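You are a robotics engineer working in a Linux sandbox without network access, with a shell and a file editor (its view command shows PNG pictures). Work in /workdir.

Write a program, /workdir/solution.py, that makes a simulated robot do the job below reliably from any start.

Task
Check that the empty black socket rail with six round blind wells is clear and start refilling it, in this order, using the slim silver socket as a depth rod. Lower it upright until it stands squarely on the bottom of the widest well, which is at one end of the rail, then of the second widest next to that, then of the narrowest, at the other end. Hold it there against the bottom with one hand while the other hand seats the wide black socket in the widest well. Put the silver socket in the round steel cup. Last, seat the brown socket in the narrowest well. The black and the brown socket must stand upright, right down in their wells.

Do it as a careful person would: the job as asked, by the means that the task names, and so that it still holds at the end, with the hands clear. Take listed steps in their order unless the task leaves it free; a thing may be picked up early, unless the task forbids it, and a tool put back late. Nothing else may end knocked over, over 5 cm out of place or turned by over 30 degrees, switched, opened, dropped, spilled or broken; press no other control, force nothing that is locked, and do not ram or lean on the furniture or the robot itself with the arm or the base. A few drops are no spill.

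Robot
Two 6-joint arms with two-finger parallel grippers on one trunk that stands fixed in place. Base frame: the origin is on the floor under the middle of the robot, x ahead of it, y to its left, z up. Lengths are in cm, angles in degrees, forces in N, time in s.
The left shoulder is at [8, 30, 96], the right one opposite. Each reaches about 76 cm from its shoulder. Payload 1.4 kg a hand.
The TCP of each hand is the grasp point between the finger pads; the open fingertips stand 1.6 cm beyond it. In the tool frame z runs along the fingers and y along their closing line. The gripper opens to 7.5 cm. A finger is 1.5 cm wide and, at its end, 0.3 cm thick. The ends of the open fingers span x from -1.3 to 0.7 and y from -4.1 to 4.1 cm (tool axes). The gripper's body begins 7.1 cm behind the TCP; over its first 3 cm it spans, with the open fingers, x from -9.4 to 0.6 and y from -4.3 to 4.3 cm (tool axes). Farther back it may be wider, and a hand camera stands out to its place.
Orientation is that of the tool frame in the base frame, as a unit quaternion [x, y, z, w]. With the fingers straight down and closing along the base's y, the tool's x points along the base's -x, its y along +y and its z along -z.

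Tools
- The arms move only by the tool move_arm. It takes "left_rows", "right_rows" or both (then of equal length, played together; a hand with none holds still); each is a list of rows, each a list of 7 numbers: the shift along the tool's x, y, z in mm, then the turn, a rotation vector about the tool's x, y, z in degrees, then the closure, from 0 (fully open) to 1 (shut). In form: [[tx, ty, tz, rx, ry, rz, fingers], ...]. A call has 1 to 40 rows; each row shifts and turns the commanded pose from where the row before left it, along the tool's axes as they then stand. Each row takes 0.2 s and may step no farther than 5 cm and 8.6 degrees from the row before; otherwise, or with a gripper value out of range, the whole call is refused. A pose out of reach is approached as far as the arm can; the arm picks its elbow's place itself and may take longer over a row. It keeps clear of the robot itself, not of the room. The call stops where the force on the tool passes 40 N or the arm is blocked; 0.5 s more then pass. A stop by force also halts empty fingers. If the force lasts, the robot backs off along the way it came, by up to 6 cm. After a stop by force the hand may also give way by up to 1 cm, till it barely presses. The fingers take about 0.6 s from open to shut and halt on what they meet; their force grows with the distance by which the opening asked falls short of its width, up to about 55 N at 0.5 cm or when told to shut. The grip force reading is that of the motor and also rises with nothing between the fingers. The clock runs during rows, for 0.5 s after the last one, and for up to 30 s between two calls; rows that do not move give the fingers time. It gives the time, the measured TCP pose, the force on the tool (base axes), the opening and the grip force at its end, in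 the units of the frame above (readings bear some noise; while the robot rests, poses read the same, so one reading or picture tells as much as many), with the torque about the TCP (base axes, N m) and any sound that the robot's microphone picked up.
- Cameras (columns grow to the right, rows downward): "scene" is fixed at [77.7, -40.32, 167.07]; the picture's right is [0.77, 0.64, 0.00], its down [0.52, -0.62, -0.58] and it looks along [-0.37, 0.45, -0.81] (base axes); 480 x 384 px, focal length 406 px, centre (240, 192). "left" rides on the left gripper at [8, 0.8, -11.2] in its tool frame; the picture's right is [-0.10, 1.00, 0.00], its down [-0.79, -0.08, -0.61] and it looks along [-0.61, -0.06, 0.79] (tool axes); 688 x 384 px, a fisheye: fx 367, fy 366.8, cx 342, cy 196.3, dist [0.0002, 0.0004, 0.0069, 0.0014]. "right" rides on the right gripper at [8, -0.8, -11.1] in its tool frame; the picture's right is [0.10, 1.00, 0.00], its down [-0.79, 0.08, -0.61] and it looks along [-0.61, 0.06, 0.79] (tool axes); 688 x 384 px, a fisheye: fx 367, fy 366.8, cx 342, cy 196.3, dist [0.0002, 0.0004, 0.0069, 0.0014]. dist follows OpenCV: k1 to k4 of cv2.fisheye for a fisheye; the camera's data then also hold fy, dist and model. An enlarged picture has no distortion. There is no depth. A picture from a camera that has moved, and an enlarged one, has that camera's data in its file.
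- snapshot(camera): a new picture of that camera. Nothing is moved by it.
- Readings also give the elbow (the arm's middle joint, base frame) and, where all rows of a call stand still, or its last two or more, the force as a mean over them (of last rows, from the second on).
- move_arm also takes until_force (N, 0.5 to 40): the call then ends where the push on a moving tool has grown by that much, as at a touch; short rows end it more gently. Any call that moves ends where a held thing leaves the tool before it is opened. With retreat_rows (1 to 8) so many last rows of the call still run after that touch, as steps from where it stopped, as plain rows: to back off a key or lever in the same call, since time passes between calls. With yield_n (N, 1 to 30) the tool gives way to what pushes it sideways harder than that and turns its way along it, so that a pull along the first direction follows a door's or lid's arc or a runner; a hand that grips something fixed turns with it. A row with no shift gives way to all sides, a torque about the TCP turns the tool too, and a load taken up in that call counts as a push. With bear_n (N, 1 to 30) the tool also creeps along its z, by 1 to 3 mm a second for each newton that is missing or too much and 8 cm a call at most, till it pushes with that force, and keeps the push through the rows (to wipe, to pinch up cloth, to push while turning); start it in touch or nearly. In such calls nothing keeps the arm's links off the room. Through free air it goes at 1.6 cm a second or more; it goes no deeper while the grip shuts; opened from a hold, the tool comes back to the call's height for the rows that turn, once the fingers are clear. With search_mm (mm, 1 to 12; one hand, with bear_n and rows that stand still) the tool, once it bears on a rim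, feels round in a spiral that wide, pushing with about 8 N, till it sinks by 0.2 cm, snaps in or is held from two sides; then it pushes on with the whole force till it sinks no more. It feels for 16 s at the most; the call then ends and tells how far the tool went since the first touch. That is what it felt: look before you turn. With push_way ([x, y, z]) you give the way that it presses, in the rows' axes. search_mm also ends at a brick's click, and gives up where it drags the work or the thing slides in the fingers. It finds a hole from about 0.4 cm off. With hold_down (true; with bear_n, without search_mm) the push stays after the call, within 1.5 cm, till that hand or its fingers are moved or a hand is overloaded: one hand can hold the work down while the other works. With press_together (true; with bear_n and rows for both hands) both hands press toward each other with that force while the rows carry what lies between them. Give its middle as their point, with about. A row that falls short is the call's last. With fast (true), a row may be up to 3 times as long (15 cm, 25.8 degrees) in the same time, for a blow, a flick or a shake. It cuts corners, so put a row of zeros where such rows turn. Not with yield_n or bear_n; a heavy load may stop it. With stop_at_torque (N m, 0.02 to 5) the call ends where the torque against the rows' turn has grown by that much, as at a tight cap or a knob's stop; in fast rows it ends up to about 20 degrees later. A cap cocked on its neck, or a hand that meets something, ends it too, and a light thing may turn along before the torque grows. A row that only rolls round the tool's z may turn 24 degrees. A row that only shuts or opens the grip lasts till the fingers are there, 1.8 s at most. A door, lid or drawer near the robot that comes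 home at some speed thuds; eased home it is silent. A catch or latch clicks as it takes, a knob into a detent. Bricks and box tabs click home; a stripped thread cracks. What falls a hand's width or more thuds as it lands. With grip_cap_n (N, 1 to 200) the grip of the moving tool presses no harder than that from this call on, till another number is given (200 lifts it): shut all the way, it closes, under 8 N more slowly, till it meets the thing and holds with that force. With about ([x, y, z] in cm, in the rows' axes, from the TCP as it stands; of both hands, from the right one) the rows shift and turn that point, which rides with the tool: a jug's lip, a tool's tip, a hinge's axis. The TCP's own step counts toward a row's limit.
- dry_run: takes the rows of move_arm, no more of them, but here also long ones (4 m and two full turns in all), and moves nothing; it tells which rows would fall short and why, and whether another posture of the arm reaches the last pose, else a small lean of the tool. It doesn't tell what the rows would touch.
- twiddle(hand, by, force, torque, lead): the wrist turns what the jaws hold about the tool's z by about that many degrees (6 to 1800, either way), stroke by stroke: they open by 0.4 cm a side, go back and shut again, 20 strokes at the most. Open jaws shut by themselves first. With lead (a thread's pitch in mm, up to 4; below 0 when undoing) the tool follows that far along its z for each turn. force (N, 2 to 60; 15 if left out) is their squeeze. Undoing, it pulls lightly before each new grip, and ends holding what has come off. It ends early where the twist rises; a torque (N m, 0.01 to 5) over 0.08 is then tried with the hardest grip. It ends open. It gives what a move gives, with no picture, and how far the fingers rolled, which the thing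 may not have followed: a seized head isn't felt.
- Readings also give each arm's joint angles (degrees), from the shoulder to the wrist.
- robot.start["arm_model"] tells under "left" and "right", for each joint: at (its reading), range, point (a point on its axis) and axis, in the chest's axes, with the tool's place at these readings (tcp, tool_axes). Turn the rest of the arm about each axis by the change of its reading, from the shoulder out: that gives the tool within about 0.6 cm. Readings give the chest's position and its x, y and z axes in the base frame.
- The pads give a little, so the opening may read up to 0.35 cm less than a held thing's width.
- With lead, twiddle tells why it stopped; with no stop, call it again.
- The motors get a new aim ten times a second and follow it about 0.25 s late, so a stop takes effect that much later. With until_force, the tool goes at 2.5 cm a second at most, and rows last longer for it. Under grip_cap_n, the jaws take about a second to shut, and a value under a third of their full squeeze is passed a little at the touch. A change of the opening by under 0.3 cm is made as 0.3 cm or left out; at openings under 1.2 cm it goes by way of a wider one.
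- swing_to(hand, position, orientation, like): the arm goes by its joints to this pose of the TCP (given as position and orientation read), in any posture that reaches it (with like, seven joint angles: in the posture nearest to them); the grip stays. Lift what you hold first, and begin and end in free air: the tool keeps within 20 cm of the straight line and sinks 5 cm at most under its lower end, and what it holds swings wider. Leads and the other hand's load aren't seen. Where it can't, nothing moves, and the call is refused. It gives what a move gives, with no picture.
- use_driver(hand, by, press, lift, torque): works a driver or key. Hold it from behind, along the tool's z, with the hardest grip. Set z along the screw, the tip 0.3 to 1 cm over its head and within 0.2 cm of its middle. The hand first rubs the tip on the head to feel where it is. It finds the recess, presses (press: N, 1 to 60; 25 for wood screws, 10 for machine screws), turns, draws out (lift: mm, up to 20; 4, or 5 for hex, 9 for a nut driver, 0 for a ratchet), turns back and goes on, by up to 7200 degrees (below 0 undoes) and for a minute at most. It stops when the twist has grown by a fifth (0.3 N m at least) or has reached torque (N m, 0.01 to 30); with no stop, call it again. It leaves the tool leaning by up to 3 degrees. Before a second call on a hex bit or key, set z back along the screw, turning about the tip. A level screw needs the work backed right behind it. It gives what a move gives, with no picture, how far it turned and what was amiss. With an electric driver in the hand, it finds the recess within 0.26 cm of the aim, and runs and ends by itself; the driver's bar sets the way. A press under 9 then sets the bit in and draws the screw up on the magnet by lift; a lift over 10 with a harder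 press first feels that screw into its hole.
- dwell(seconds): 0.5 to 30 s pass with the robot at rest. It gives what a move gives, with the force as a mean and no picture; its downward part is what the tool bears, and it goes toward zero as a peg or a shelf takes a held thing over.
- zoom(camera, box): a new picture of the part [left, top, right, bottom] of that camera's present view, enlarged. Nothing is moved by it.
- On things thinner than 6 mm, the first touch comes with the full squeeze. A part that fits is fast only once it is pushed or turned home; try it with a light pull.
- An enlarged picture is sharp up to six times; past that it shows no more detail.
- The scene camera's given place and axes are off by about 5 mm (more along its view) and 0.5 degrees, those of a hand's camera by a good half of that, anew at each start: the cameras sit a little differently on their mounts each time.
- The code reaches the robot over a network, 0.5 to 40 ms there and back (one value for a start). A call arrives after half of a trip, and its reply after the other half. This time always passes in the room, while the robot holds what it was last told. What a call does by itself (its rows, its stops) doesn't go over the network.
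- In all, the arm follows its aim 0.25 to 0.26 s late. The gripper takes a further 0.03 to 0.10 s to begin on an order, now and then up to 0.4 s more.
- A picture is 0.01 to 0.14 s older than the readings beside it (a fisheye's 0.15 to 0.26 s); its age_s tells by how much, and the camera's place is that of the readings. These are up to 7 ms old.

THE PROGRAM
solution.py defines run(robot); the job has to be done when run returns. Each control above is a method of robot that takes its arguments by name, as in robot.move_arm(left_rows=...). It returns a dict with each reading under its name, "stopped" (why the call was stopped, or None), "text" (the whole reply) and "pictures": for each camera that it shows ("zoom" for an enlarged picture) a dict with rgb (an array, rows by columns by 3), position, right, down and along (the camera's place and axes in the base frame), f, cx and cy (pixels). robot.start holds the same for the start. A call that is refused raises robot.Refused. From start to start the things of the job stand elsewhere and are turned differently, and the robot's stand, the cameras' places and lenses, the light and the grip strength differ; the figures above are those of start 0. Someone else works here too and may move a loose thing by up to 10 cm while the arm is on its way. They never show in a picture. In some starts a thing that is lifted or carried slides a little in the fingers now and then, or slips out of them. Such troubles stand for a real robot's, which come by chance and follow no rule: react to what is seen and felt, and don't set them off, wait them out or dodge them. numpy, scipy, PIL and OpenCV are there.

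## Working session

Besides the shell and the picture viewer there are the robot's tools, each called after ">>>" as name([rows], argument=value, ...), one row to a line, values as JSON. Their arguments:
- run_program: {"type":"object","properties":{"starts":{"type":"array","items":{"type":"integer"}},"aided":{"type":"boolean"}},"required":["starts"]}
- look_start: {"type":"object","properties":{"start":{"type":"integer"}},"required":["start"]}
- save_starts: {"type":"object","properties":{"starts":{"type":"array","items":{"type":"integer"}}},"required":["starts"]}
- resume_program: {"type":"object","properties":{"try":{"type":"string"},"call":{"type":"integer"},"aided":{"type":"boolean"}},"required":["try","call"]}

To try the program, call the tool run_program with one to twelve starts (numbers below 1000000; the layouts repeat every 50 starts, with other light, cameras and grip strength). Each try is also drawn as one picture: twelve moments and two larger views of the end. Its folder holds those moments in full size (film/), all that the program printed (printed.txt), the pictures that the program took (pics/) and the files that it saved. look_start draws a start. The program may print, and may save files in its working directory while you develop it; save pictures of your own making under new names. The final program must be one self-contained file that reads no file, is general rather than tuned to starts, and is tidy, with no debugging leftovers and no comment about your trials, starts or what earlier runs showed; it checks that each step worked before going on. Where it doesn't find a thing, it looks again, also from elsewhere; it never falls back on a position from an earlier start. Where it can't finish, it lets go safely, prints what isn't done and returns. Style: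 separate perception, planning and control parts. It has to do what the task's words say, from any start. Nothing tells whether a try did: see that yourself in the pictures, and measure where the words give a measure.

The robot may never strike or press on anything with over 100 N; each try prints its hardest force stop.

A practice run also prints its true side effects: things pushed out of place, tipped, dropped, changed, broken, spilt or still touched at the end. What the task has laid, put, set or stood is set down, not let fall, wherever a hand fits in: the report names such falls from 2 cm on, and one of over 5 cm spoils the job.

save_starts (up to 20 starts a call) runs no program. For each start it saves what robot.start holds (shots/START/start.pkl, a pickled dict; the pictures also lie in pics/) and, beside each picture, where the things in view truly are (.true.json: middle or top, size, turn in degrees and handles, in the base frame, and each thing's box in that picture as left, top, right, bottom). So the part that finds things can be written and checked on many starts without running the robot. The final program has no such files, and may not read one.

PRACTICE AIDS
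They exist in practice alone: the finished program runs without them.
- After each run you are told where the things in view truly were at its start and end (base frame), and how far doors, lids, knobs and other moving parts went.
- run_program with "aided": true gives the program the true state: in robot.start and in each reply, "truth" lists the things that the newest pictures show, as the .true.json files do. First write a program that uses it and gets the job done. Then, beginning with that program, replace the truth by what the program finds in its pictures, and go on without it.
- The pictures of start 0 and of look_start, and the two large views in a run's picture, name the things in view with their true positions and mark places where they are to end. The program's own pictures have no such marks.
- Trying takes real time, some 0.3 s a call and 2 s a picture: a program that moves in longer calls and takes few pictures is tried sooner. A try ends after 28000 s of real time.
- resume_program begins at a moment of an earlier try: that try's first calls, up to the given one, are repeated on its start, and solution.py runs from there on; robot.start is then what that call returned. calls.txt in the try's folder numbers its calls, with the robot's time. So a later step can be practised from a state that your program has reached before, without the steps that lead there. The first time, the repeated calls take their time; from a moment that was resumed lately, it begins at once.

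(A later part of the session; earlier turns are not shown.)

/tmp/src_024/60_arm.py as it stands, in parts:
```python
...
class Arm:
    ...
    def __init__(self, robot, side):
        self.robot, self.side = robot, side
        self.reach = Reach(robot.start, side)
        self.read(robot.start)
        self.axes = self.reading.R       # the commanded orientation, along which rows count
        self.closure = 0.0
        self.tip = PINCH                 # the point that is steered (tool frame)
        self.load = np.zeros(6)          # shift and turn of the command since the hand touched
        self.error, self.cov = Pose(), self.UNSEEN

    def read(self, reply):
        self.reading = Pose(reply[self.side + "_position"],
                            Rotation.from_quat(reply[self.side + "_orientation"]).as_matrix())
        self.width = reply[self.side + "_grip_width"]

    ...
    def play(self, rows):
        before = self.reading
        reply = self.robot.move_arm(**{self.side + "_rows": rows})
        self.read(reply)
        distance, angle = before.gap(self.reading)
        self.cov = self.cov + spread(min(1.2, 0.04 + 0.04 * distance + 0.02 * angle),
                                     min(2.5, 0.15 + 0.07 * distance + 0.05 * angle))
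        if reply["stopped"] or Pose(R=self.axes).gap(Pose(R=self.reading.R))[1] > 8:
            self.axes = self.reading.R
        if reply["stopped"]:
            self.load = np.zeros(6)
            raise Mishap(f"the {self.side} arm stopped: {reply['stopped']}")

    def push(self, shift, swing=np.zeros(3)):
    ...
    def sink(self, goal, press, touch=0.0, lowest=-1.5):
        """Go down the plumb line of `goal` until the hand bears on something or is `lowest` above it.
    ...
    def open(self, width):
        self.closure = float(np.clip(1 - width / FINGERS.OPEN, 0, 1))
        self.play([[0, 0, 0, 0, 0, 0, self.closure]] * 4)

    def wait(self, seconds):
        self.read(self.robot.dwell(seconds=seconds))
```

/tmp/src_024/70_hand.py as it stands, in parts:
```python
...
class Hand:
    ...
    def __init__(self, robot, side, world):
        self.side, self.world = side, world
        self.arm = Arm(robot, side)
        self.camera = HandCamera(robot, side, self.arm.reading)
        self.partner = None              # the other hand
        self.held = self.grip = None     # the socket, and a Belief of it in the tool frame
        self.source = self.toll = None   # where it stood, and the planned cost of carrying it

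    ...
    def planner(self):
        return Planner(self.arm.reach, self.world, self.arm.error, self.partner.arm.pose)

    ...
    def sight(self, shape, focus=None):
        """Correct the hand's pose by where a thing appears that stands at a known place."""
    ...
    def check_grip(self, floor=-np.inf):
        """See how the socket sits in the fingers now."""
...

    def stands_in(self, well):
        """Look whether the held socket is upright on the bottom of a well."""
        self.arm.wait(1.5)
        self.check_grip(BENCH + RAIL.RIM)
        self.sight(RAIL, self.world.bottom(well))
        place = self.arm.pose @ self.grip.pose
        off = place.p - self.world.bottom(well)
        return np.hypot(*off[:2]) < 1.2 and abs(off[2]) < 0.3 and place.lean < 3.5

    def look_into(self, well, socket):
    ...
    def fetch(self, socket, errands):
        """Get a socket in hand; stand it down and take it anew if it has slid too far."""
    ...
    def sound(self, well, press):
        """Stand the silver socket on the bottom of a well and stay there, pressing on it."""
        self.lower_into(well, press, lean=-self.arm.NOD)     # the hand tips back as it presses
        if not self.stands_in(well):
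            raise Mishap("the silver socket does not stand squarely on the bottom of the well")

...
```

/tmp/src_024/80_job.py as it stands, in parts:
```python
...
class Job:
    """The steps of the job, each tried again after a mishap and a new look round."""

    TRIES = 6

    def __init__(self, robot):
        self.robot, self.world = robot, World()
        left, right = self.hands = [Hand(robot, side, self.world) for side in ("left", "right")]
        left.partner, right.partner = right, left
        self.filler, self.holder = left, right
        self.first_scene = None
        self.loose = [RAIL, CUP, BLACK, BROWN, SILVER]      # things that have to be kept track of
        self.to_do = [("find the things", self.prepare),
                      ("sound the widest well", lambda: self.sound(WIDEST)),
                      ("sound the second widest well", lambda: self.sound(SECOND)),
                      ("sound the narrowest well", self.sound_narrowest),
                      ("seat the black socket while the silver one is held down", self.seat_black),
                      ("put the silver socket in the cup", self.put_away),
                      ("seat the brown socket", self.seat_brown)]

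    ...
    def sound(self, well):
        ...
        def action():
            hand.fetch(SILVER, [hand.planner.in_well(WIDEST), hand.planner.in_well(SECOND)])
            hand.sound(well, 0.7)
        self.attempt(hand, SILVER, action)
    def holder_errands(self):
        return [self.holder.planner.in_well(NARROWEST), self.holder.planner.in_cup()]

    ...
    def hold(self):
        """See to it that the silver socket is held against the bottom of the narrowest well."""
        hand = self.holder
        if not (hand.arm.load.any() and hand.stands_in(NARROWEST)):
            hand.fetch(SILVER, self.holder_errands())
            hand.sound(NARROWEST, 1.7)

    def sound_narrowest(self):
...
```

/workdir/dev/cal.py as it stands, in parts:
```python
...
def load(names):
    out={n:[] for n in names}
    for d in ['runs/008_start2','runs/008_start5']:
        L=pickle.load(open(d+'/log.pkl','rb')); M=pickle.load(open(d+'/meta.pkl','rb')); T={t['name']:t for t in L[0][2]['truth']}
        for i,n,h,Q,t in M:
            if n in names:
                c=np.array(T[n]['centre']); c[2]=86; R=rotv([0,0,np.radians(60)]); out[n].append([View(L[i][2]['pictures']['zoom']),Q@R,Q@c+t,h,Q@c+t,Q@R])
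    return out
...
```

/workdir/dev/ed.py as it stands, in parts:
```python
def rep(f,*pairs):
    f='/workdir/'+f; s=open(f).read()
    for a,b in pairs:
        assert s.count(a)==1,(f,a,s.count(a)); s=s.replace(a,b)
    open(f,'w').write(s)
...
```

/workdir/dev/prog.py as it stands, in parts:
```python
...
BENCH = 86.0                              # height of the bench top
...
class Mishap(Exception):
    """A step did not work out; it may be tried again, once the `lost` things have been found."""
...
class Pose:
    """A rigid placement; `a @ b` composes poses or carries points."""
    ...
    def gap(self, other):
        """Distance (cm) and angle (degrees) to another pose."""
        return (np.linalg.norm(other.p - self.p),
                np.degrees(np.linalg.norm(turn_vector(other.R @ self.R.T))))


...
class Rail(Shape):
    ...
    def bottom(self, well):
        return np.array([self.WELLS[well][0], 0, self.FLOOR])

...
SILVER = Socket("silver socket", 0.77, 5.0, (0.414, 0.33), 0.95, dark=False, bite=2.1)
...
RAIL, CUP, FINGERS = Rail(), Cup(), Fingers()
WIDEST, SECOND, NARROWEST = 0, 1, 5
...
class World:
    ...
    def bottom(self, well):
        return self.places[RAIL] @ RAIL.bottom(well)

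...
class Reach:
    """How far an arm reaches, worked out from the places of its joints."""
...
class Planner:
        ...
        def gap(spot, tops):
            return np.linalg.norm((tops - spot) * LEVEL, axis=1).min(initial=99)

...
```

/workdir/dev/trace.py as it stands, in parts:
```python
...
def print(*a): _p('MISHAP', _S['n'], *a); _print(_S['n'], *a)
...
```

```bash
cd /workdir; sed -n '/END sound left t=118/,/END seat left/p' runs/024_start102/trace.txt | cut -c1-220 | sed -n '30,100p'
```

```text
  159 sight r socket sc 0.75 sh 0.64 ppc  50 tipz 89.54 d [ 0.02 -0.02  0.01] [ 0.1  0.  -0.1] err [0.61 1.23 0.42] [ 0.2 -2.1 -1.3] 
  165 sink r 6 calls load [0. 0. 0.] miss [ 0.05 -0.02 -1.08] 0.1
  175 sink r 10 calls load [-1.47 -0.86 -1.97] miss [-0.28 -0.19  0.14] 1.1
  177 grip  r silver sc 0.87/0.89 mer 0.41/0.42 sh 0.48 w 1.38 foot [2.01 0.01 4.14] d [ 0.02 -0.   -0.02] 0.3 lean 0.4 true 1 est-true [ 0.    0.2  -0.11]
  178 sight r socket sc 0.76 sh 0.66 ppc  46 tipz 86.35 d [ 0.16 -0.12  0.05] [-0.4 -1.3 -0.1] err [0.78 1.11 0.48] [ 1.1 -3.  -1.7] 
179 END sound right t=216.0 silver socket [54.  -2.4 88.9] 1 rel [-8.41 -0.24  0.4 ] silver [-8.41 -0.24  0.4 ] 1 
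  plan black socket [56.8  26.29 86.  ] cost 0.38 tilt 36 slant 0 bite 1.9
  181 sight l black  sc 0.69 sh 1.00 ppc  37 tipz 97.43 d [0.39 0.13 0.32] [-0.5 -0.4 -0. ] err [ 0.94  1.46 -0.61] [0.2 2.3 0.6] 
  plan black socket [56.8  26.29 86.  ] cost 0.36 tilt 36 slant 0 bite 1.9
  184 sight l black  sc 0.66 sh 1.00 ppc  89 tipz 93.04 d [ 0.05 -0.05  0.15] [ 0.3 -0.1 -0. ] err [ 1.01  1.4  -0.46] [0.  2.2 0.7] 
  186 sight l black  sc 0.65 sh 1.00 ppc  93 tipz 90.66 d [-0.04 -0.01 -0.16] [-0.1  0.3  0. ] err [ 0.97  1.39 -0.62] [0.1 2.5 0.7] 
  189 sight l black  sc 0.63 sh 1.00 ppc 100 tipz 88.50 d [ 0.01 -0.1   0.  ] [-0. -0. -0.] err [ 0.97  1.3  -0.61] [0.1 2.5 0.6] 
  192 sight l black  sc 0.63 sh 1.00 ppc 108 tipz 87.80 d [ 0.01 -0.11 -0.01] [0.1 0.  0. ] err [ 0.98  1.19 -0.63] [0.1 2.5 0.7] 
  194 sight l black  sc 0.62 sh 1.00 ppc 113 tipz 87.67 d [ 0.   -0.05 -0.  ] [0.1 0.1 0. ] err [ 0.98  1.14 -0.63] [0.  2.6 0.7] 
  !! 197 stopped in row 4 (left hand): the held thing left the tool; the commanded pose is now the measured one 
  197 settle l 2 calls EXC [-0.32  0.05  0.01] 0.2
197 END pick left t=240.8 black socket [55.6 25.1 87.5] 0 rel [16.16 12.22  0.  ] silver [-8.14 -0.31  0.5 ] 1 EXC
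MISHAP 197 Mishap: the left arm stopped: stopped in row 4 (left hand): the held thing left the tool; the commanded pose is now the measured one.
  213 find socket rail (array([59.04,  5.78, 86.  ]), array([-0., -0.,  1.])) true [58.1  5.  87.1] 0 -120.0 sc 0.67 sh 1.00 next 0.50
  213 find steel cup (array([ 53.54, -28.13,  86.  ]), array([ 0., -0.,  1.])) true [ 52.9 -28.5  88.5] 0 -79.0 sc 0.71 sh 1.00 next 0.22
  213 find black socket None true [55.6 25.1 87.5] 0 70.0 sc 0.47 sh 0.95 next 0.43
  213 find brown socket (array([43.19, -1.95, 88.  ]), array([-0., -0.,  1.])) true [42.4 -2.7 88. ] 0 6.0 sc 0.55 sh 1.00 next 0.38
  216 find black socket (array([56.66, 25.72, 87.5 ]), array([-0.,  0.,  1.])) true [55.6 25.1 87.5] 0 70.0 sc 0.68 sh 1.00 next 0.28
  plan black socket [56.66 25.72 86.  ] cost 0.43 tilt 36 slant -0 bite 1.9
  218 sight l black  sc 0.73 sh 1.00 ppc  39 tipz 97.15 d [ 0.32 -0.07 -0.24] [ 0.2  0.8 -0. ] err [ 0.92  0.6  -0.63] [-0.1  2.4  0.5] 
  plan black socket [56.66 25.72 86.  ] cost 0.36 tilt 36 slant -0 bite 1.9
  222 sight l black  sc 0.70 sh 1.00 ppc  88 tipz 92.73 d [ 0.04  0.01 -0.05] [ 0.1 -0.2  0. ] err [ 0.97  0.61 -0.67] [-0.1  2.2  0.6] 
  225 sight l black  sc 0.69 sh 1.00 ppc  92 tipz 90.35 d [-0.04  0.05  0.07] [ 0.   0.3 -0. ] err [ 0.91  0.66 -0.61] [-0.1  2.5  0.5] 
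  229 settle l 4 calls True [-0.01  0.02  0.06] 0.2
  230 sight l black  sc 0.68 sh 1.00 ppc  93 tipz 88.38 d [ 0.01 -0.03 -0.08] [-0.1  0.1 -0. ] err [ 0.94  0.62 -0.68] [-0.1  2.6  0.5] 
  234 settle l 4 calls True [ 0.   -0.05 -0.01] 0.3
  235 sight l black  sc 0.67 sh 1.00 ppc 105 tipz 87.74 d [0.02 0.03 0.01] [-0.1  0.1 -0. ] err [ 0.96  0.65 -0.66] [-0.   2.7  0.5] 
  236 sight l black  sc 0.67 sh 1.00 ppc 117 tipz 87.74 d [ 0.    0.   -0.01] [-0.1 -0.  -0. ] err [ 0.96  0.66 -0.67] [0.  2.7 0.4] 
  240 grip  l black  sc 0.67/0.67 mer 0.46/0.46 sh 0.69 w 3.0 foot [1.15 0.03 2.57] d [ 0.03  0.09 -0.01] 0.2 lean 0.6 true 1 est-true [-0.08 -0.2   0.13]
241 END pick left t=307.4 black socket [55.5 25.2 89.4] 1 rel [16.19 12.35  1.9 ] silver [-8.27 -0.27  0.4 ] 1 
  243 grip  r silver sc 0.86/0.87 mer 0.42/0.43 sh 0.49 w 1.38 foot [2.02 0.   4.13] d [ 0.01 -0.01 -0.01] 0.2 lean 1.6 true 1 est-true [ 0.17 -0.08  0.07]
  244 sight r socket sc 0.78 sh 0.52 ppc  55 tipz 86.37 d [-0.08  0.06 -0.1 ] [-0.1  0.1  0.1] err [0.7  1.16 0.39] [ 1.1 -2.8 -1.8] 
  244 ramp [3.   4.43]
  248 grip  l black  sc 0.71/0.71 mer 0.49/0.49 sh 0.69 w 3.0 foot [1.15 0.03 2.57] d [-0.  0.  0.] 0.0 lean 0.3 true 0 est-true [ 0.28 -0.67  0.13]
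  249 sight l socket sc 0.84 sh 0.57 ppc  34 tipz 90.28 d [ 0.04  0.7  -0.14] [ 0.5  0.3 -0. ] err [ 1.12  1.13 -0.81] [-0.2  3.1  0.7] 
  251 grip  l black  sc 0.72/0.72 mer 0.50/0.50 sh 0.69 w 3.0 foot [1.15 0.03 2.57] d [-0.  0.  0.] 0.0 lean 0.8 true 0 est-true [0.17 0.02 0.07]
  252 sight l socket sc 0.86 sh 0.55 ppc  46 tipz 90.20 d [-0.06  0.   -0.07] [-0.   0.1 -0.1] err [ 1.07  1.13 -0.87] [-0.2  3.2  0.7] 
  257 settle l 5 calls False [-0.09  0.01 -0.23] 0.2
  258 grip  l black  sc 0.67/0.67 mer 0.46/0.46 sh 0.69 w 3.0 foot [1.16 0.03 2.57] d [ 0.01  0.   -0.01] 0.0 lean 0.2 true 0 est-true [ 0.03  0.08 -0.04]
  259 sight l socket sc 0.84 sh 0.55 ppc  44 tipz 89.41 d [-0.01 -0.14  0.05] [ 0.   0.  -0.1] err [ 1.05  0.99 -0.83] [-0.1  3.2  0.8] 
  264 settle l 5 calls False [-0.17  0.05 -0.32] 0.1
  265 grip  l black  sc 0.68/0.68 mer 0.47/0.47 sh 0.69 w 3.0 foot [1.16 0.03 2.56] d [ 0.  0. -0.] 0.0 lean 0.0 true 1 est-true [0.11 0.06 0.15]
  266 sight l socket sc 0.83 sh 0.55 ppc  44 tipz 89.36 d [-0.04 -0.1  -0.08] [ 0.1  0.1 -0.1] err [ 1.01  0.89 -0.92] [-0.1  3.3  0.9] 
  271 settle l 5 calls True [-0.06  0.03 -0.34] 0.1
  272 grip  l black  sc 0.68/0.68 mer 0.47/0.47 sh 0.69 w 3.0 foot [1.16 0.03 2.56] d [ 0.  0. -0.] 0.0 lean 0.1 true 1 est-true [ 0.03 -0.04  0.07]
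  273 sight l socket sc 0.84 sh 0.54 ppc  45 tipz 89.45 d [ 0.02 -0.04 -0.02] [-0.  -0.   0.1] err [ 1.02  0.85 -0.94] [-0.1  3.3  0.9] 
  280 sink l 7 calls load [ 0.05  0.02 -0.49] miss [-0.11  0.02 -1.19] 0.4
  284 sink l 4 calls load [-0.23  0.05 -0.67] miss [-0.13  0.01 -0.54] 0.9
  288 sight l socket sc 0.82 sh 0.55 ppc  42 tipz 92.07 d [ 0.01 -0.03  0.03] [ 0.  -0.1 -0.2] err [ 1.05  0.81 -0.9 ] [-0.   3.2  1.1] 
  289 seat? black socket sc 0.75/0.75 sh 0.39 lean 0.0 [ 0.   -0.01 -0.1 ] [True, True]
290 END seat left t=356.8 black socket [61.9 12.1 87.9] 0 rel [8.01 0.12 0.4 ] silver [-8.22 -0.36  0.4 ] 1 
```

```bash
cd /workdir; python3 - <<'E'
import pickle, numpy as np
np.set_printoptions(suppress=True, precision=2, linewidth=200)
d=pickle.load(open('runs/024_start102/trace.pkl','rb'))
for n,name,kw,o in d['moves']:
    if 165<n<295 and (n<200 or n%4==0): print(n,name,list(kw)[0][:5],o['time'],o['right_position'],o['right_ft_force'],o['right_grip_width'])
for f in d['fits']:
    if 170<f['n']<300: t=f['truth']; print(f['n'],f['kind'],t['deep socket']['centre'],t['deep socket']['tilt'],t['socket rail']['centre'],t['socket rail']['tilt'])
E
```

```text
166 move_arm right 204.0 [53.54, -3.08, 91.43] [-0.9, -1.1, 0.6] 1.38
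167 move_arm right 205.1 [53.44, -3.18, 90.83] [0.8, -0.8, 0.2] 1.38
168 move_arm right 206.2 [53.52, -3.09, 90.76] [-2.0, -1.3, 0.1] 1.38
169 move_arm right 207.3 [53.67, -3.03, 90.56] [6.1, 4.2, 3.8] 1.38
170 move_arm right 208.4 [53.68, -2.95, 90.53] [4.2, 2.1, 3.5] 1.38
171 move_arm right 209.6 [53.68, -2.96, 90.51] [1.8, 1.6, 3.8] 1.38
172 move_arm right 210.7 [53.66, -2.96, 90.48] [5.2, 3.2, 5.7] 1.38
173 move_arm right 211.8 [53.68, -2.96, 90.46] [3.1, 1.1, 6.5] 1.38
174 move_arm right 212.9 [53.68, -2.97, 90.44] [-0.3, 0.1, 4.9] 1.38
175 move_arm right 214.0 [53.67, -2.96, 90.43] [2.1, 0.8, 7.5] 1.38
176 dwell secon 216.0 [53.67, -2.96, 90.43] [2.5, 1.1, 5.5] 1.38
180 move_arm left_ 221.2 [53.69, -2.94, 90.43] [2.5, 1.1, 5.1] 1.38
182 move_arm left_ 224.3 [53.69, -2.93, 90.43] [2.8, 1.3, 5.0] 1.38
183 move_arm left_ 225.9 [53.69, -2.92, 90.43] [1.2, 0.7, 6.1] 1.38
185 move_arm left_ 227.9 [53.72, -2.95, 90.42] [-3.7, -2.5, 3.8] 1.38
187 move_arm left_ 230.0 [53.72, -2.94, 90.42] [-3.7, -2.1, 3.0] 1.38
188 move_arm left_ 231.1 [53.72, -2.94, 90.42] [-3.3, -2.1, 4.1] 1.38
190 move_arm left_ 233.0 [53.72, -2.94, 90.42] [-2.5, -1.9, 3.6] 1.38
191 move_arm left_ 234.1 [53.72, -2.94, 90.42] [-2.2, -2.2, 3.5] 1.38
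193 move_arm left_ 236.0 [53.72, -2.93, 90.42] [-3.3, -1.6, 4.6] 1.38
195 move_arm left_ 237.8 [53.73, -2.93, 90.42] [-2.9, -1.5, 3.0] 1.38
196 move_arm left_ 239.1 [53.73, -2.93, 90.43] [-3.0, -1.3, 3.3] 1.38
197 move_arm left_ 240.8 [53.97, -2.81, 90.63] [0.2, -0.5, -1.2] 1.38
198 dwell secon 242.3 [53.97, -2.82, 90.62] [-0.6, -0.5, -0.3] 1.38
199 move_arm left_ 243.8 [53.96, -2.82, 90.61] [-0.4, -0.5, -0.9] 1.38
200 move_arm left_ 245.1 [53.96, -2.82, 90.61] [-0.8, -0.5, -1.0] 1.38
220 move_arm left_ 287.5 [53.91, -2.85, 90.53] [0.3, 0.0, -0.3] 1.38
224 move_arm left_ 291.9 [53.91, -2.85, 90.53] [0.1, -0.4, 0.1] 1.38
228 move_arm left_ 296.0 [53.91, -2.85, 90.53] [-0.6, 0.6, 0.5] 1.38
232 move_arm left_ 300.1 [53.91, -2.85, 90.53] [-0.3, 0.2, -0.4] 1.38
256 move_arm left_ 324.8 [53.9, -2.85, 90.53] [1.1, 0.2, -0.8] 1.38
260 move_arm left_ 328.2 [53.9, -2.85, 90.53] [-0.1, -0.5, 0.1] 1.38
264 move_arm left_ 332.6 [53.89, -2.85, 90.53] [0.5, -1.0, -0.3] 1.38
268 move_arm left_ 336.0 [53.89, -2.85, 90.53] [-0.7, 0.6, -0.8] 1.38
276 move_arm left_ 344.0 [53.89, -2.85, 90.53] [0.2, 0.9, -0.6] 1.38
280 move_arm left_ 348.4 [53.89, -2.85, 90.53] [0.2, 0.2, 0.4] 1.38
284 move_arm left_ 352.9 [53.89, -2.85, 90.53] [-0.3, -0.5, 0.5] 1.38
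292 move_arm left_ 364.1 [53.89, -2.86, 90.53] [0.2, 0.1, 0.6] 1.38
177 grip [54.0, -2.4, 88.9] 1 [58.0, 5.0, 87.1] 0
178 sight [54.0, -2.4, 88.9] 1 [58.0, 5.0, 87.1] 0
181 sight [54.1, -2.4, 88.9] 1 [58.0, 5.0, 87.1] 0
184 sight [54.1, -2.4, 88.9] 1 [58.0, 5.0, 87.1] 0
186 sight [54.1, -2.4, 88.9] 1 [58.0, 5.0, 87.1] 0
189 sight [54.1, -2.4, 88.9] 1 [58.0, 5.0, 87.1] 0
192 sight [54.1, -2.4, 88.9] 1 [58.0, 5.0, 87.1] 0
194 sight [54.1, -2.4, 88.9] 1 [58.0, 5.0, 87.1] 0
213 survey [54.2, -2.2, 89.0] 1 [58.1, 5.0, 87.1] 0
216 survey [54.2, -2.3, 88.9] 1 [58.1, 5.0, 87.1] 0
218 sight [54.2, -2.3, 88.9] 1 [58.1, 5.0, 87.1] 0
222 sight [54.2, -2.3, 88.9] 1 [58.1, 5.0, 87.1] 0
225 sight [54.2, -2.3, 88.9] 1 [58.1, 5.0, 87.1] 0
230 sight [54.2, -2.3, 88.9] 1 [58.1, 5.0, 87.1] 0
235 sight [54.2, -2.3, 88.9] 1 [58.1, 5.0, 87.1] 0
236 sight [54.2, -2.3, 88.9] 1 [58.1, 5.0, 87.1] 0
240 grip [54.2, -2.3, 88.9] 1 [58.1, 5.0, 87.1] 0
243 grip [54.2, -2.3, 88.9] 1 [58.1, 5.0, 87.1] 0
244 sight [54.2, -2.3, 88.9] 1 [58.1, 5.0, 87.1] 0
248 grip [54.2, -2.2, 88.9] 1 [58.1, 5.0, 87.1] 0
249 sight [54.2, -2.2, 88.9] 1 [58.1, 5.0, 87.1] 0
251 grip [54.2, -2.2, 88.9] 1 [58.1, 5.0, 87.1] 0
252 sight [54.2, -2.2, 88.9] 1 [58.1, 5.0, 87.1] 0
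258 grip [54.2, -2.2, 88.9] 1 [58.1, 5.0, 87.1] 0
259 sight [54.2, -2.2, 88.9] 1 [58.1, 5.0, 87.1] 0
265 grip [54.2, -2.2, 88.9] 1 [58.1, 5.0, 87.1] 0
266 sight [54.2, -2.2, 88.9] 1 [58.1, 5.0, 87.1] 0
272 grip [54.2, -2.2, 88.9] 1 [58.1, 5.0, 87.1] 0
273 sight [54.2, -2.2, 88.9] 1 [58.1, 5.0, 87.1] 0
288 sight [54.2, -2.2, 88.9] 1 [58.0, 5.1, 87.1] 0
289 seat [54.2, -2.2, 88.9] 1 [58.0, 5.1, 87.1] 0
298 grip [49.8, -29.3, 95.5] 2 [58.1, 5.1, 87.1] 0
299 sight [49.8, -29.3, 95.5] 2 [58.1, 5.1, 87.1] 0
```

```bash
cd /workdir; cat dev/ed.py; python3 - <<'E'
import sys; sys.path.insert(0,'dev')
from ed import rep
rep('src/60_arm.py','''        self.reach = Reach(robot.start, side)
''','''        self.reach = Reach(robot.start, side)
        self.other = None                # the other arm
''')
rep('src/60_arm.py','''        if reply["stopped"] or Pose(R=self.axes).gap(Pose(R=self.reading.R))[1] > 8:
            self.axes = self.reading.R
        if reply["stopped"]:
            self.load = np.zeros(6)
            raise Mishap(f"the {self.side} arm stopped: {reply['stopped']}")
''','''        if Pose(R=self.axes).gap(Pose(R=self.reading.R))[1] > 8:
            self.axes = self.reading.R
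        if reply["stopped"]:
            for arm in (self, self.other):       # both are now commanded to where they are read
                arm.read(reply)
                arm.axes, arm.load = arm.reading.R, np.zeros(6)
            raise Mishap(f"the {self.side} arm stopped: {reply['stopped']}")
''')
rep('src/70_hand.py','''        self.partner = None              # the other hand
''','')
rep('src/70_hand.py','self.partner.arm.pose','self.arm.other.pose')
rep('src/80_job.py','left.partner, right.partner = right, left','left.arm.other, right.arm.other = right.arm, left.arm')
rep('src/70_hand.py','''    def stands_in(self, well):
        """Look whether the held socket is upright on the bottom of a well."""
        self.arm.wait(1.5)
        self.check_grip(BENCH + RAIL.RIM)
        self.sight(RAIL, self.world.bottom(well))
        place = self.arm.pose @ self.grip.pose
        off = place.p - self.world.bottom(well)
        return np.hypot(*off[:2]) < 1.2 and abs(off[2]) < 0.3 and place.lean < 3.5
''','''    def down_in(self, well, within):
        """Whether a socket is held in a well, with its foot so near to the bottom."""
        off = self.arm.pose @ self.arm.tip - self.world.bottom(well)
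        return bool(self.held) and np.hypot(*off[:2]) < 1.2 and abs(off[2]) < within

    def stands_in(self, well):
        """Look whether the held socket is upright on the bottom of a well."""
        self.arm.wait(1.5)
        self.check_grip(BENCH + RAIL.RIM)
        self.sight(RAIL, self.world.bottom(well))
        return self.down_in(well, 0.3) and (self.arm.pose @ self.grip.pose).lean < 3.5
''')
rep('src/80_job.py','''        if not (hand.arm.load.any() and hand.stands_in(NARROWEST)):
            hand.fetch(SILVER, self.holder_errands())
            hand.sound(NARROWEST, 1.7)
''','''        if hand.down_in(NARROWEST, 0.8):
            hand.arm.sink(hand.arm.pose, self.HOLD)      # renews the push if a stop has taken it off
            if hand.stands_in(NARROWEST):
                return
        hand.fetch(SILVER, self.holder_errands())
        hand.sound(NARROWEST, self.HOLD)
''')
rep('src/80_job.py','''    TRIES = 6
''','''    TRIES = 6
    TOUCH, HOLD = 0.7, 1.7      # how far the command goes on past the bottom of a well
''')
rep('src/80_job.py','hand.sound(well, 0.7)','hand.sound(well, self.TOUCH)')
E
grep -n partner src/* dev/*.py | grep -v prog.py; dev/build.sh; grep -c "" runs/024_start119/trace.txt; sed -n '1,/END sound left/p' runs/024_start119/trace.txt | cut -c1-200
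```

```text
def rep(f,*pairs):
    f='/workdir/'+f; s=open(f).read()
    for a,b in pairs:
        assert s.count(a)==1,(f,a,s.count(a)); s=s.replace(a,b)
    open(f,'w').write(s)
def between(f,a,b,new):
    f='/workdir/'+f; s=open(f).read(); i=s.index(a); j=s.index(b,i); open(f,'w').write(s[:i]+new+s[j:])
src/70_hand.py:14:        self.partner = None              # the other hand
src/70_hand.py:20:        return Planner(self.arm.reach, self.world, self.arm.error, self.partner.arm.pose)
src/80_job.py:13:        left.partner, right.partner = right, left
1557 dev/prog.py
154
  mount left 1.00 [-0.45  0.12  0.02]
  mount right 0.95 [-0.45 -0.1   0.1 ]
   18 find socket rail (array([62.69, -0.76, 86.  ]), array([ 0., -0.,  1.])) true [63.   0.  87.1] 0 -120.0 sc 0.80 sh 1.00 next 0.53
   18 find steel cup (array([ 71.93, -19.52,  86.  ]), array([ 0., -0.,  1.])) true [ 72.  -18.5  88.5] 0 -168.0 sc 0.64 sh 1.00 next 0.28
   18 find black socket (array([67.96, 16.04, 87.5 ]), array([-0., -0.,  1.])) true [68.2 16.5 87.5] 0 -162.0 sc 0.64 sh 1.00 next 0.47
   18 find brown socket (array([ 50.99, -24.08,  88.  ]), array([-0., -0.,  1.])) true [ 51.5 -22.8  88. ] 0 53.0 sc 0.61 sh 1.00 next 0.50
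   18 find silver socket (array([46.78,  2.63, 88.5 ]), array([0., 0., 1.])) true [47.4  3.4 88.5] 0 156.0 sc 0.70 sh 1.00 next 0.41
  plan silver socket [46.78  2.63 86.  ] cost 1.30 tilt 54 slant 41 bite 2.1
   20 sight l silver sc 0.88 sh 1.00 ppc  40 tipz 97.85 d [-0.57 -0.11 -0.49] [ 0.2  1.  -0. ] err [-0.57 -0.11 -0.49] [-0.2  1.   0.2] 
  plan silver socket [46.78  2.63 86.  ] cost 1.30 tilt 54 slant 41 bite 2.1
   24 sight l silver sc 0.84 sh 0.87 ppc 106 tipz 94.63 d [-0.03 -0.23 -0.05] [-0.  0. -0.] err [-0.58 -0.35 -0.56] [-0.2  1.   0.2] 
   26 sight l silver sc 0.89 sh 1.00 ppc  92 tipz 92.52 d [ 0.07 -0.05 -0.03] [-0.1  0.5 -0. ] err [-0.52 -0.39 -0.58] [-0.2  1.5  0.2] 
   30 sight l silver sc 0.86 sh 1.00 ppc  88 tipz 90.08 d [ 0.06  0.07 -0.02] [ 0.1  0.1 -0. ] err [-0.46 -0.31 -0.6 ] [-0.2  1.6  0.2] 
   33 sight l silver sc 0.85 sh 1.00 ppc  96 tipz 89.68 d [0.09 0.12 0.01] [ 0.  -0.1  0. ] err [-0.36 -0.19 -0.59] [-0.2  1.5  0.3] 
   35 sight l silver sc 0.86 sh 1.00 ppc  97 tipz 89.54 d [0.02 0.02 0.  ] [ 0.   0.1 -0. ] err [-0.34 -0.17 -0.59] [-0.2  1.6  0.3] 
   39 grip  l silver sc 0.58/0.88 mer 0.38/0.64 sh 0.79 w 1.34 foot [4.13 0.04 4.12] d [1.14 0.12 0.94] 1.6 lean 1.5 true 2 est-true [-0.17 -0.1   0.07]
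 40 END pick left t=57.6 silver socket [47.4  3.4 89.4] 2 rel [-4.86 15.21  0.9 ] silver [-4.86 15.21  0.9 ] 2 
   40 ramp [3. 3.]
   44 grip  l silver sc 0.85/0.85 mer 0.76/0.77 sh 0.90 w 1.34 foot [4.14 0.03 4.1 ] d [ 0.01 -0.   -0.02] 0.2 lean 1.3 true 2 est-true [-0.25  0.52  0.2 ]
   46 grip  l silver sc 0.88/0.88 mer 0.79/0.79 sh 0.90 w 1.34 foot [4.14 0.04 4.1 ] d [0. 0. 0.] 0.1 lean 0.3 true 2 est-true [-0.22  0.35  0.17]
   55 sink l 9 calls load [-0.59  0.3  -1.02] miss [-0.24  0.19 -0.14] 0.8
   60 sight l silver sc 0.82 sh 1.00 ppc  59 tipz 94.04 d [ 0.09  0.04 -0.2 ] [-0.7  1.9 -0. ] err [-0.29  0.12 -0.78] [ 0.7  2.8 -1. ] 
 61 END stand left t=82.1 silver socket [50.4  2.8 88.5] 0 rel [-3.88 12.31  0.  ] silver [-3.88 12.31  0.  ] 0 
  plan silver socket [50.09  2.49 86.  ] cost 1.23 tilt 51 slant -41 bite 2.1
   64 sight l silver sc 0.98 sh 0.70 ppc  59 tipz 99.62 d [-0.31 -0.13  0.27] [-2.1  0.9 -0. ] err [-0.42  0.16 -0.5 ] [ 1.6  1.1 -2.2] 
  plan silver socket [50.09  2.49 86.  ] cost 1.30 tilt 54 slant -41 bite 2.1
   68 sight l silver sc 0.88 sh 0.94 ppc  95 tipz 94.06 d [ 0.17  0.17 -0.05] [0.3 0.1 0. ] err [-0.25  0.33 -0.56] [ 1.6  1.4 -2.2] 
   70 sight l silver sc 0.92 sh 1.00 ppc  97 tipz 92.85 d [-0.01  0.    0.02] [ 0.2 -0.1  0. ] err [-0.25  0.33 -0.55] [ 1.5  1.6 -2.1] 
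   72 sight l silver sc 0.90 sh 1.00 ppc  88 tipz 90.35 d [ 0.   -0.03 -0.03] [0.3 0.2 0. ] err [-0.26  0.3  -0.58] [ 1.6  1.9 -2.2] 
   74 sight l silver sc 0.89 sh 1.00 ppc  96 tipz 89.71 d [ 0.01 -0.01  0.01] [-0.  0. -0.] err [-0.24  0.29 -0.57] [ 1.6  1.9 -2.2] 
   75 sight l silver sc 0.88 sh 1.00 ppc  99 tipz 89.70 d [-0.   -0.01 -0.01] [-0. -0.  0.] err [-0.25  0.28 -0.59] [ 1.6  1.9 -2.2] 
   79 grip  l silver sc 0.95/0.95 mer 0.73/0.73 sh 0.76 w 1.36 foot [3.06 0.03 3.31] d [-0.01 -0.04 -0.01] 0.4 lean 0.5 true 0 est-true [-0.25  0.49  0.08]
 80 END pick left t=105.2 silver socket [50.4  2.7 90.8] 0 rel [-3.96 12.26  2.3 ] silver [-3.96 12.26  2.3 ] 0 
   80 ramp [3.   4.43]
   84 grip  l silver sc 0.85/0.85 mer 0.65/0.65 sh 0.76 w 1.36 foot [3.06 0.02 3.33] d [-0.   -0.01  0.01] 0.1 lean 0.9 true 2 est-true [-0.12  0.36  0.2 ]
   85 sight l socket sc 0.84 sh 0.64 ppc  35 tipz 90.48 d [ 0.08 -0.49 -0.21] [1.9 0.4 0.5] err [-0.3  -0.5  -0.79] [ 0.2  2.9 -1.2] 
   88 grip  l silver sc 0.88/0.88 mer 0.67/0.67 sh 0.76 w 1.36 foot [3.06 0.02 3.33] d [-0.  0.  0.] 0.0 lean 1.7 true 1 est-true [0.02 0.13 0.2 ]
   89 sight l socket sc 0.78 sh 0.62 ppc  45 tipz 89.86 d [-0.07 -0.11 -0.14] [0.1 0.2 0.1] err [-0.37 -0.64 -0.91] [ 0.1  3.1 -1.2] 
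   92 grip  l silver sc 0.88/0.89 mer 0.68/0.68 sh 0.76 w 1.36 foot [3.06 0.02 3.33] d [-0. -0.  0.] 0.1 lean 1.2 true 1 est-true [ 0.02 -0.02  0.01]
   93 sight l socket sc 0.75 sh 0.60 ppc  47 tipz 89.54 d [0.01 0.02 0.04] [-0.   0.   0.1] err [-0.36 -0.62 -0.87] [ 0.1  3.1 -1.3] 
  102 sink l 9 calls load [0. 0. 0.] miss [-0.03 -0.01 -1.01] 0.5
  109 sink l 7 calls load [-0.49  0.23 -1.01] miss [-0.5   0.2   0.06] 1.5
  111 grip  l silver sc 0.90/0.90 mer 0.31/0.31 sh 0.35 w 1.36 foot [3.06 0.01 3.33] d [ 0. -0. -0.] 0.1 lean 0.2 true 1 est-true [ 0.01 -0.12 -0.07]
  112 sight l socket sc 0.70 sh 0.56 ppc  44 tipz 86.33 d [ 0.08  0.14 -0.  ] [-0.3 -0.3  0.1] err [-0.26 -0.48 -0.88] [ 0.1  2.7 -1.5] 
113 END sound left t=143.0 silver socket [67.4  6.9 88.9] 1 rel [ 8.18 -0.36  0.4 ] silver [ 8.18 -0.36  0.4 ] 1 Traceback (most recent call last):
  File "<stdin>", line 3, in <module>
  File "/workdir/dev/ed.py", line 3, in rep
    for a,b in pairs:
        ^^^
ValueError: too many values to unpack (expected 2)
```

```bash
cd /workdir; python3 - <<'E'
import sys; sys.path.insert(0,'dev')
from ed import rep
rep('src/60_arm.py',('''        self.reach = Reach(robot.start, side)
''','''        self.reach = Reach(robot.start, side)
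        self.other = None                # the other arm
'''),('''        if reply["stopped"] or Pose(R=self.axes).gap(Pose(R=self.reading.R))[1] > 8:
            self.axes = self.reading.R
        if reply["stopped"]:
            self.load = np.zeros(6)
            raise Mishap(f"the {self.side} arm stopped: {reply['stopped']}")
''','''        if Pose(R=self.axes).gap(Pose(R=self.reading.R))[1] > 8:
            self.axes = self.reading.R
        if reply["stopped"]:
            for arm in (self, self.other):       # both are now commanded to where they are read
                arm.read(reply)
                arm.axes, arm.load = arm.reading.R, np.zeros(6)
            raise Mishap(f"the {self.side} arm stopped: {reply['stopped']}")
'''))
rep('src/70_hand.py',('''        self.partner = None              # the other hand
''',''),('self.partner.arm.pose','self.arm.other.pose'),('''    def stands_in(self, well):
        """Look whether the held socket is upright on the bottom of a well."""
        self.arm.wait(1.5)
        self.check_grip(BENCH + RAIL.RIM)
        self.sight(RAIL, self.world.bottom(well))
        place = self.arm.pose @ self.grip.pose
        off = place.p - self.world.bottom(well)
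        return np.hypot(*off[:2]) < 1.2 and abs(off[2]) < 0.3 and place.lean < 3.5
''','''    def down_in(self, well, within):
        """Whether a socket is held in a well, with its foot so near to the bottom."""
        off = self.arm.pose @ self.arm.tip - self.world.bottom(well)
        return bool(self.held) and np.hypot(*off[:2]) < 1.2 and abs(off[2]) < within

    def stands_in(self, well):
        """Look whether the held socket is upright on the bottom of a well."""
        self.arm.wait(1.5)
        self.check_grip(BENCH + RAIL.RIM)
        self.sight(RAIL, self.world.bottom(well))
        return self.down_in(well, 0.3) and (self.arm.pose @ self.grip.pose).lean < 3.5
'''))
rep('src/80_job.py',('left.partner, right.partner = right, left','left.arm.other, right.arm.other = right.arm, left.arm'),('''        if not (hand.arm.load.any() and hand.stands_in(NARROWEST)):
            hand.fetch(SILVER, self.holder_errands())
            hand.sound(NARROWEST, 1.7)
''','''        if hand.down_in(NARROWEST, 0.8):
            hand.arm.sink(hand.arm.pose, self.HOLD)      # renews the push if a stop has taken it off
            if hand.stands_in(NARROWEST):
                return
        hand.fetch(SILVER, self.holder_errands())
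        hand.sound(NARROWEST, self.HOLD)
'''),('''    TRIES = 6
''','''    TRIES = 6
    TOUCH, HOLD = 0.7, 1.7      # how far the command goes on past the bottom of a well
'''),('hand.sound(well, 0.7)','hand.sound(well, self.TOUCH)'))
E
grep -n partner src/* dev/*.py | grep -v prog.py; dev/build.sh
```

```text
1566 dev/prog.py
```

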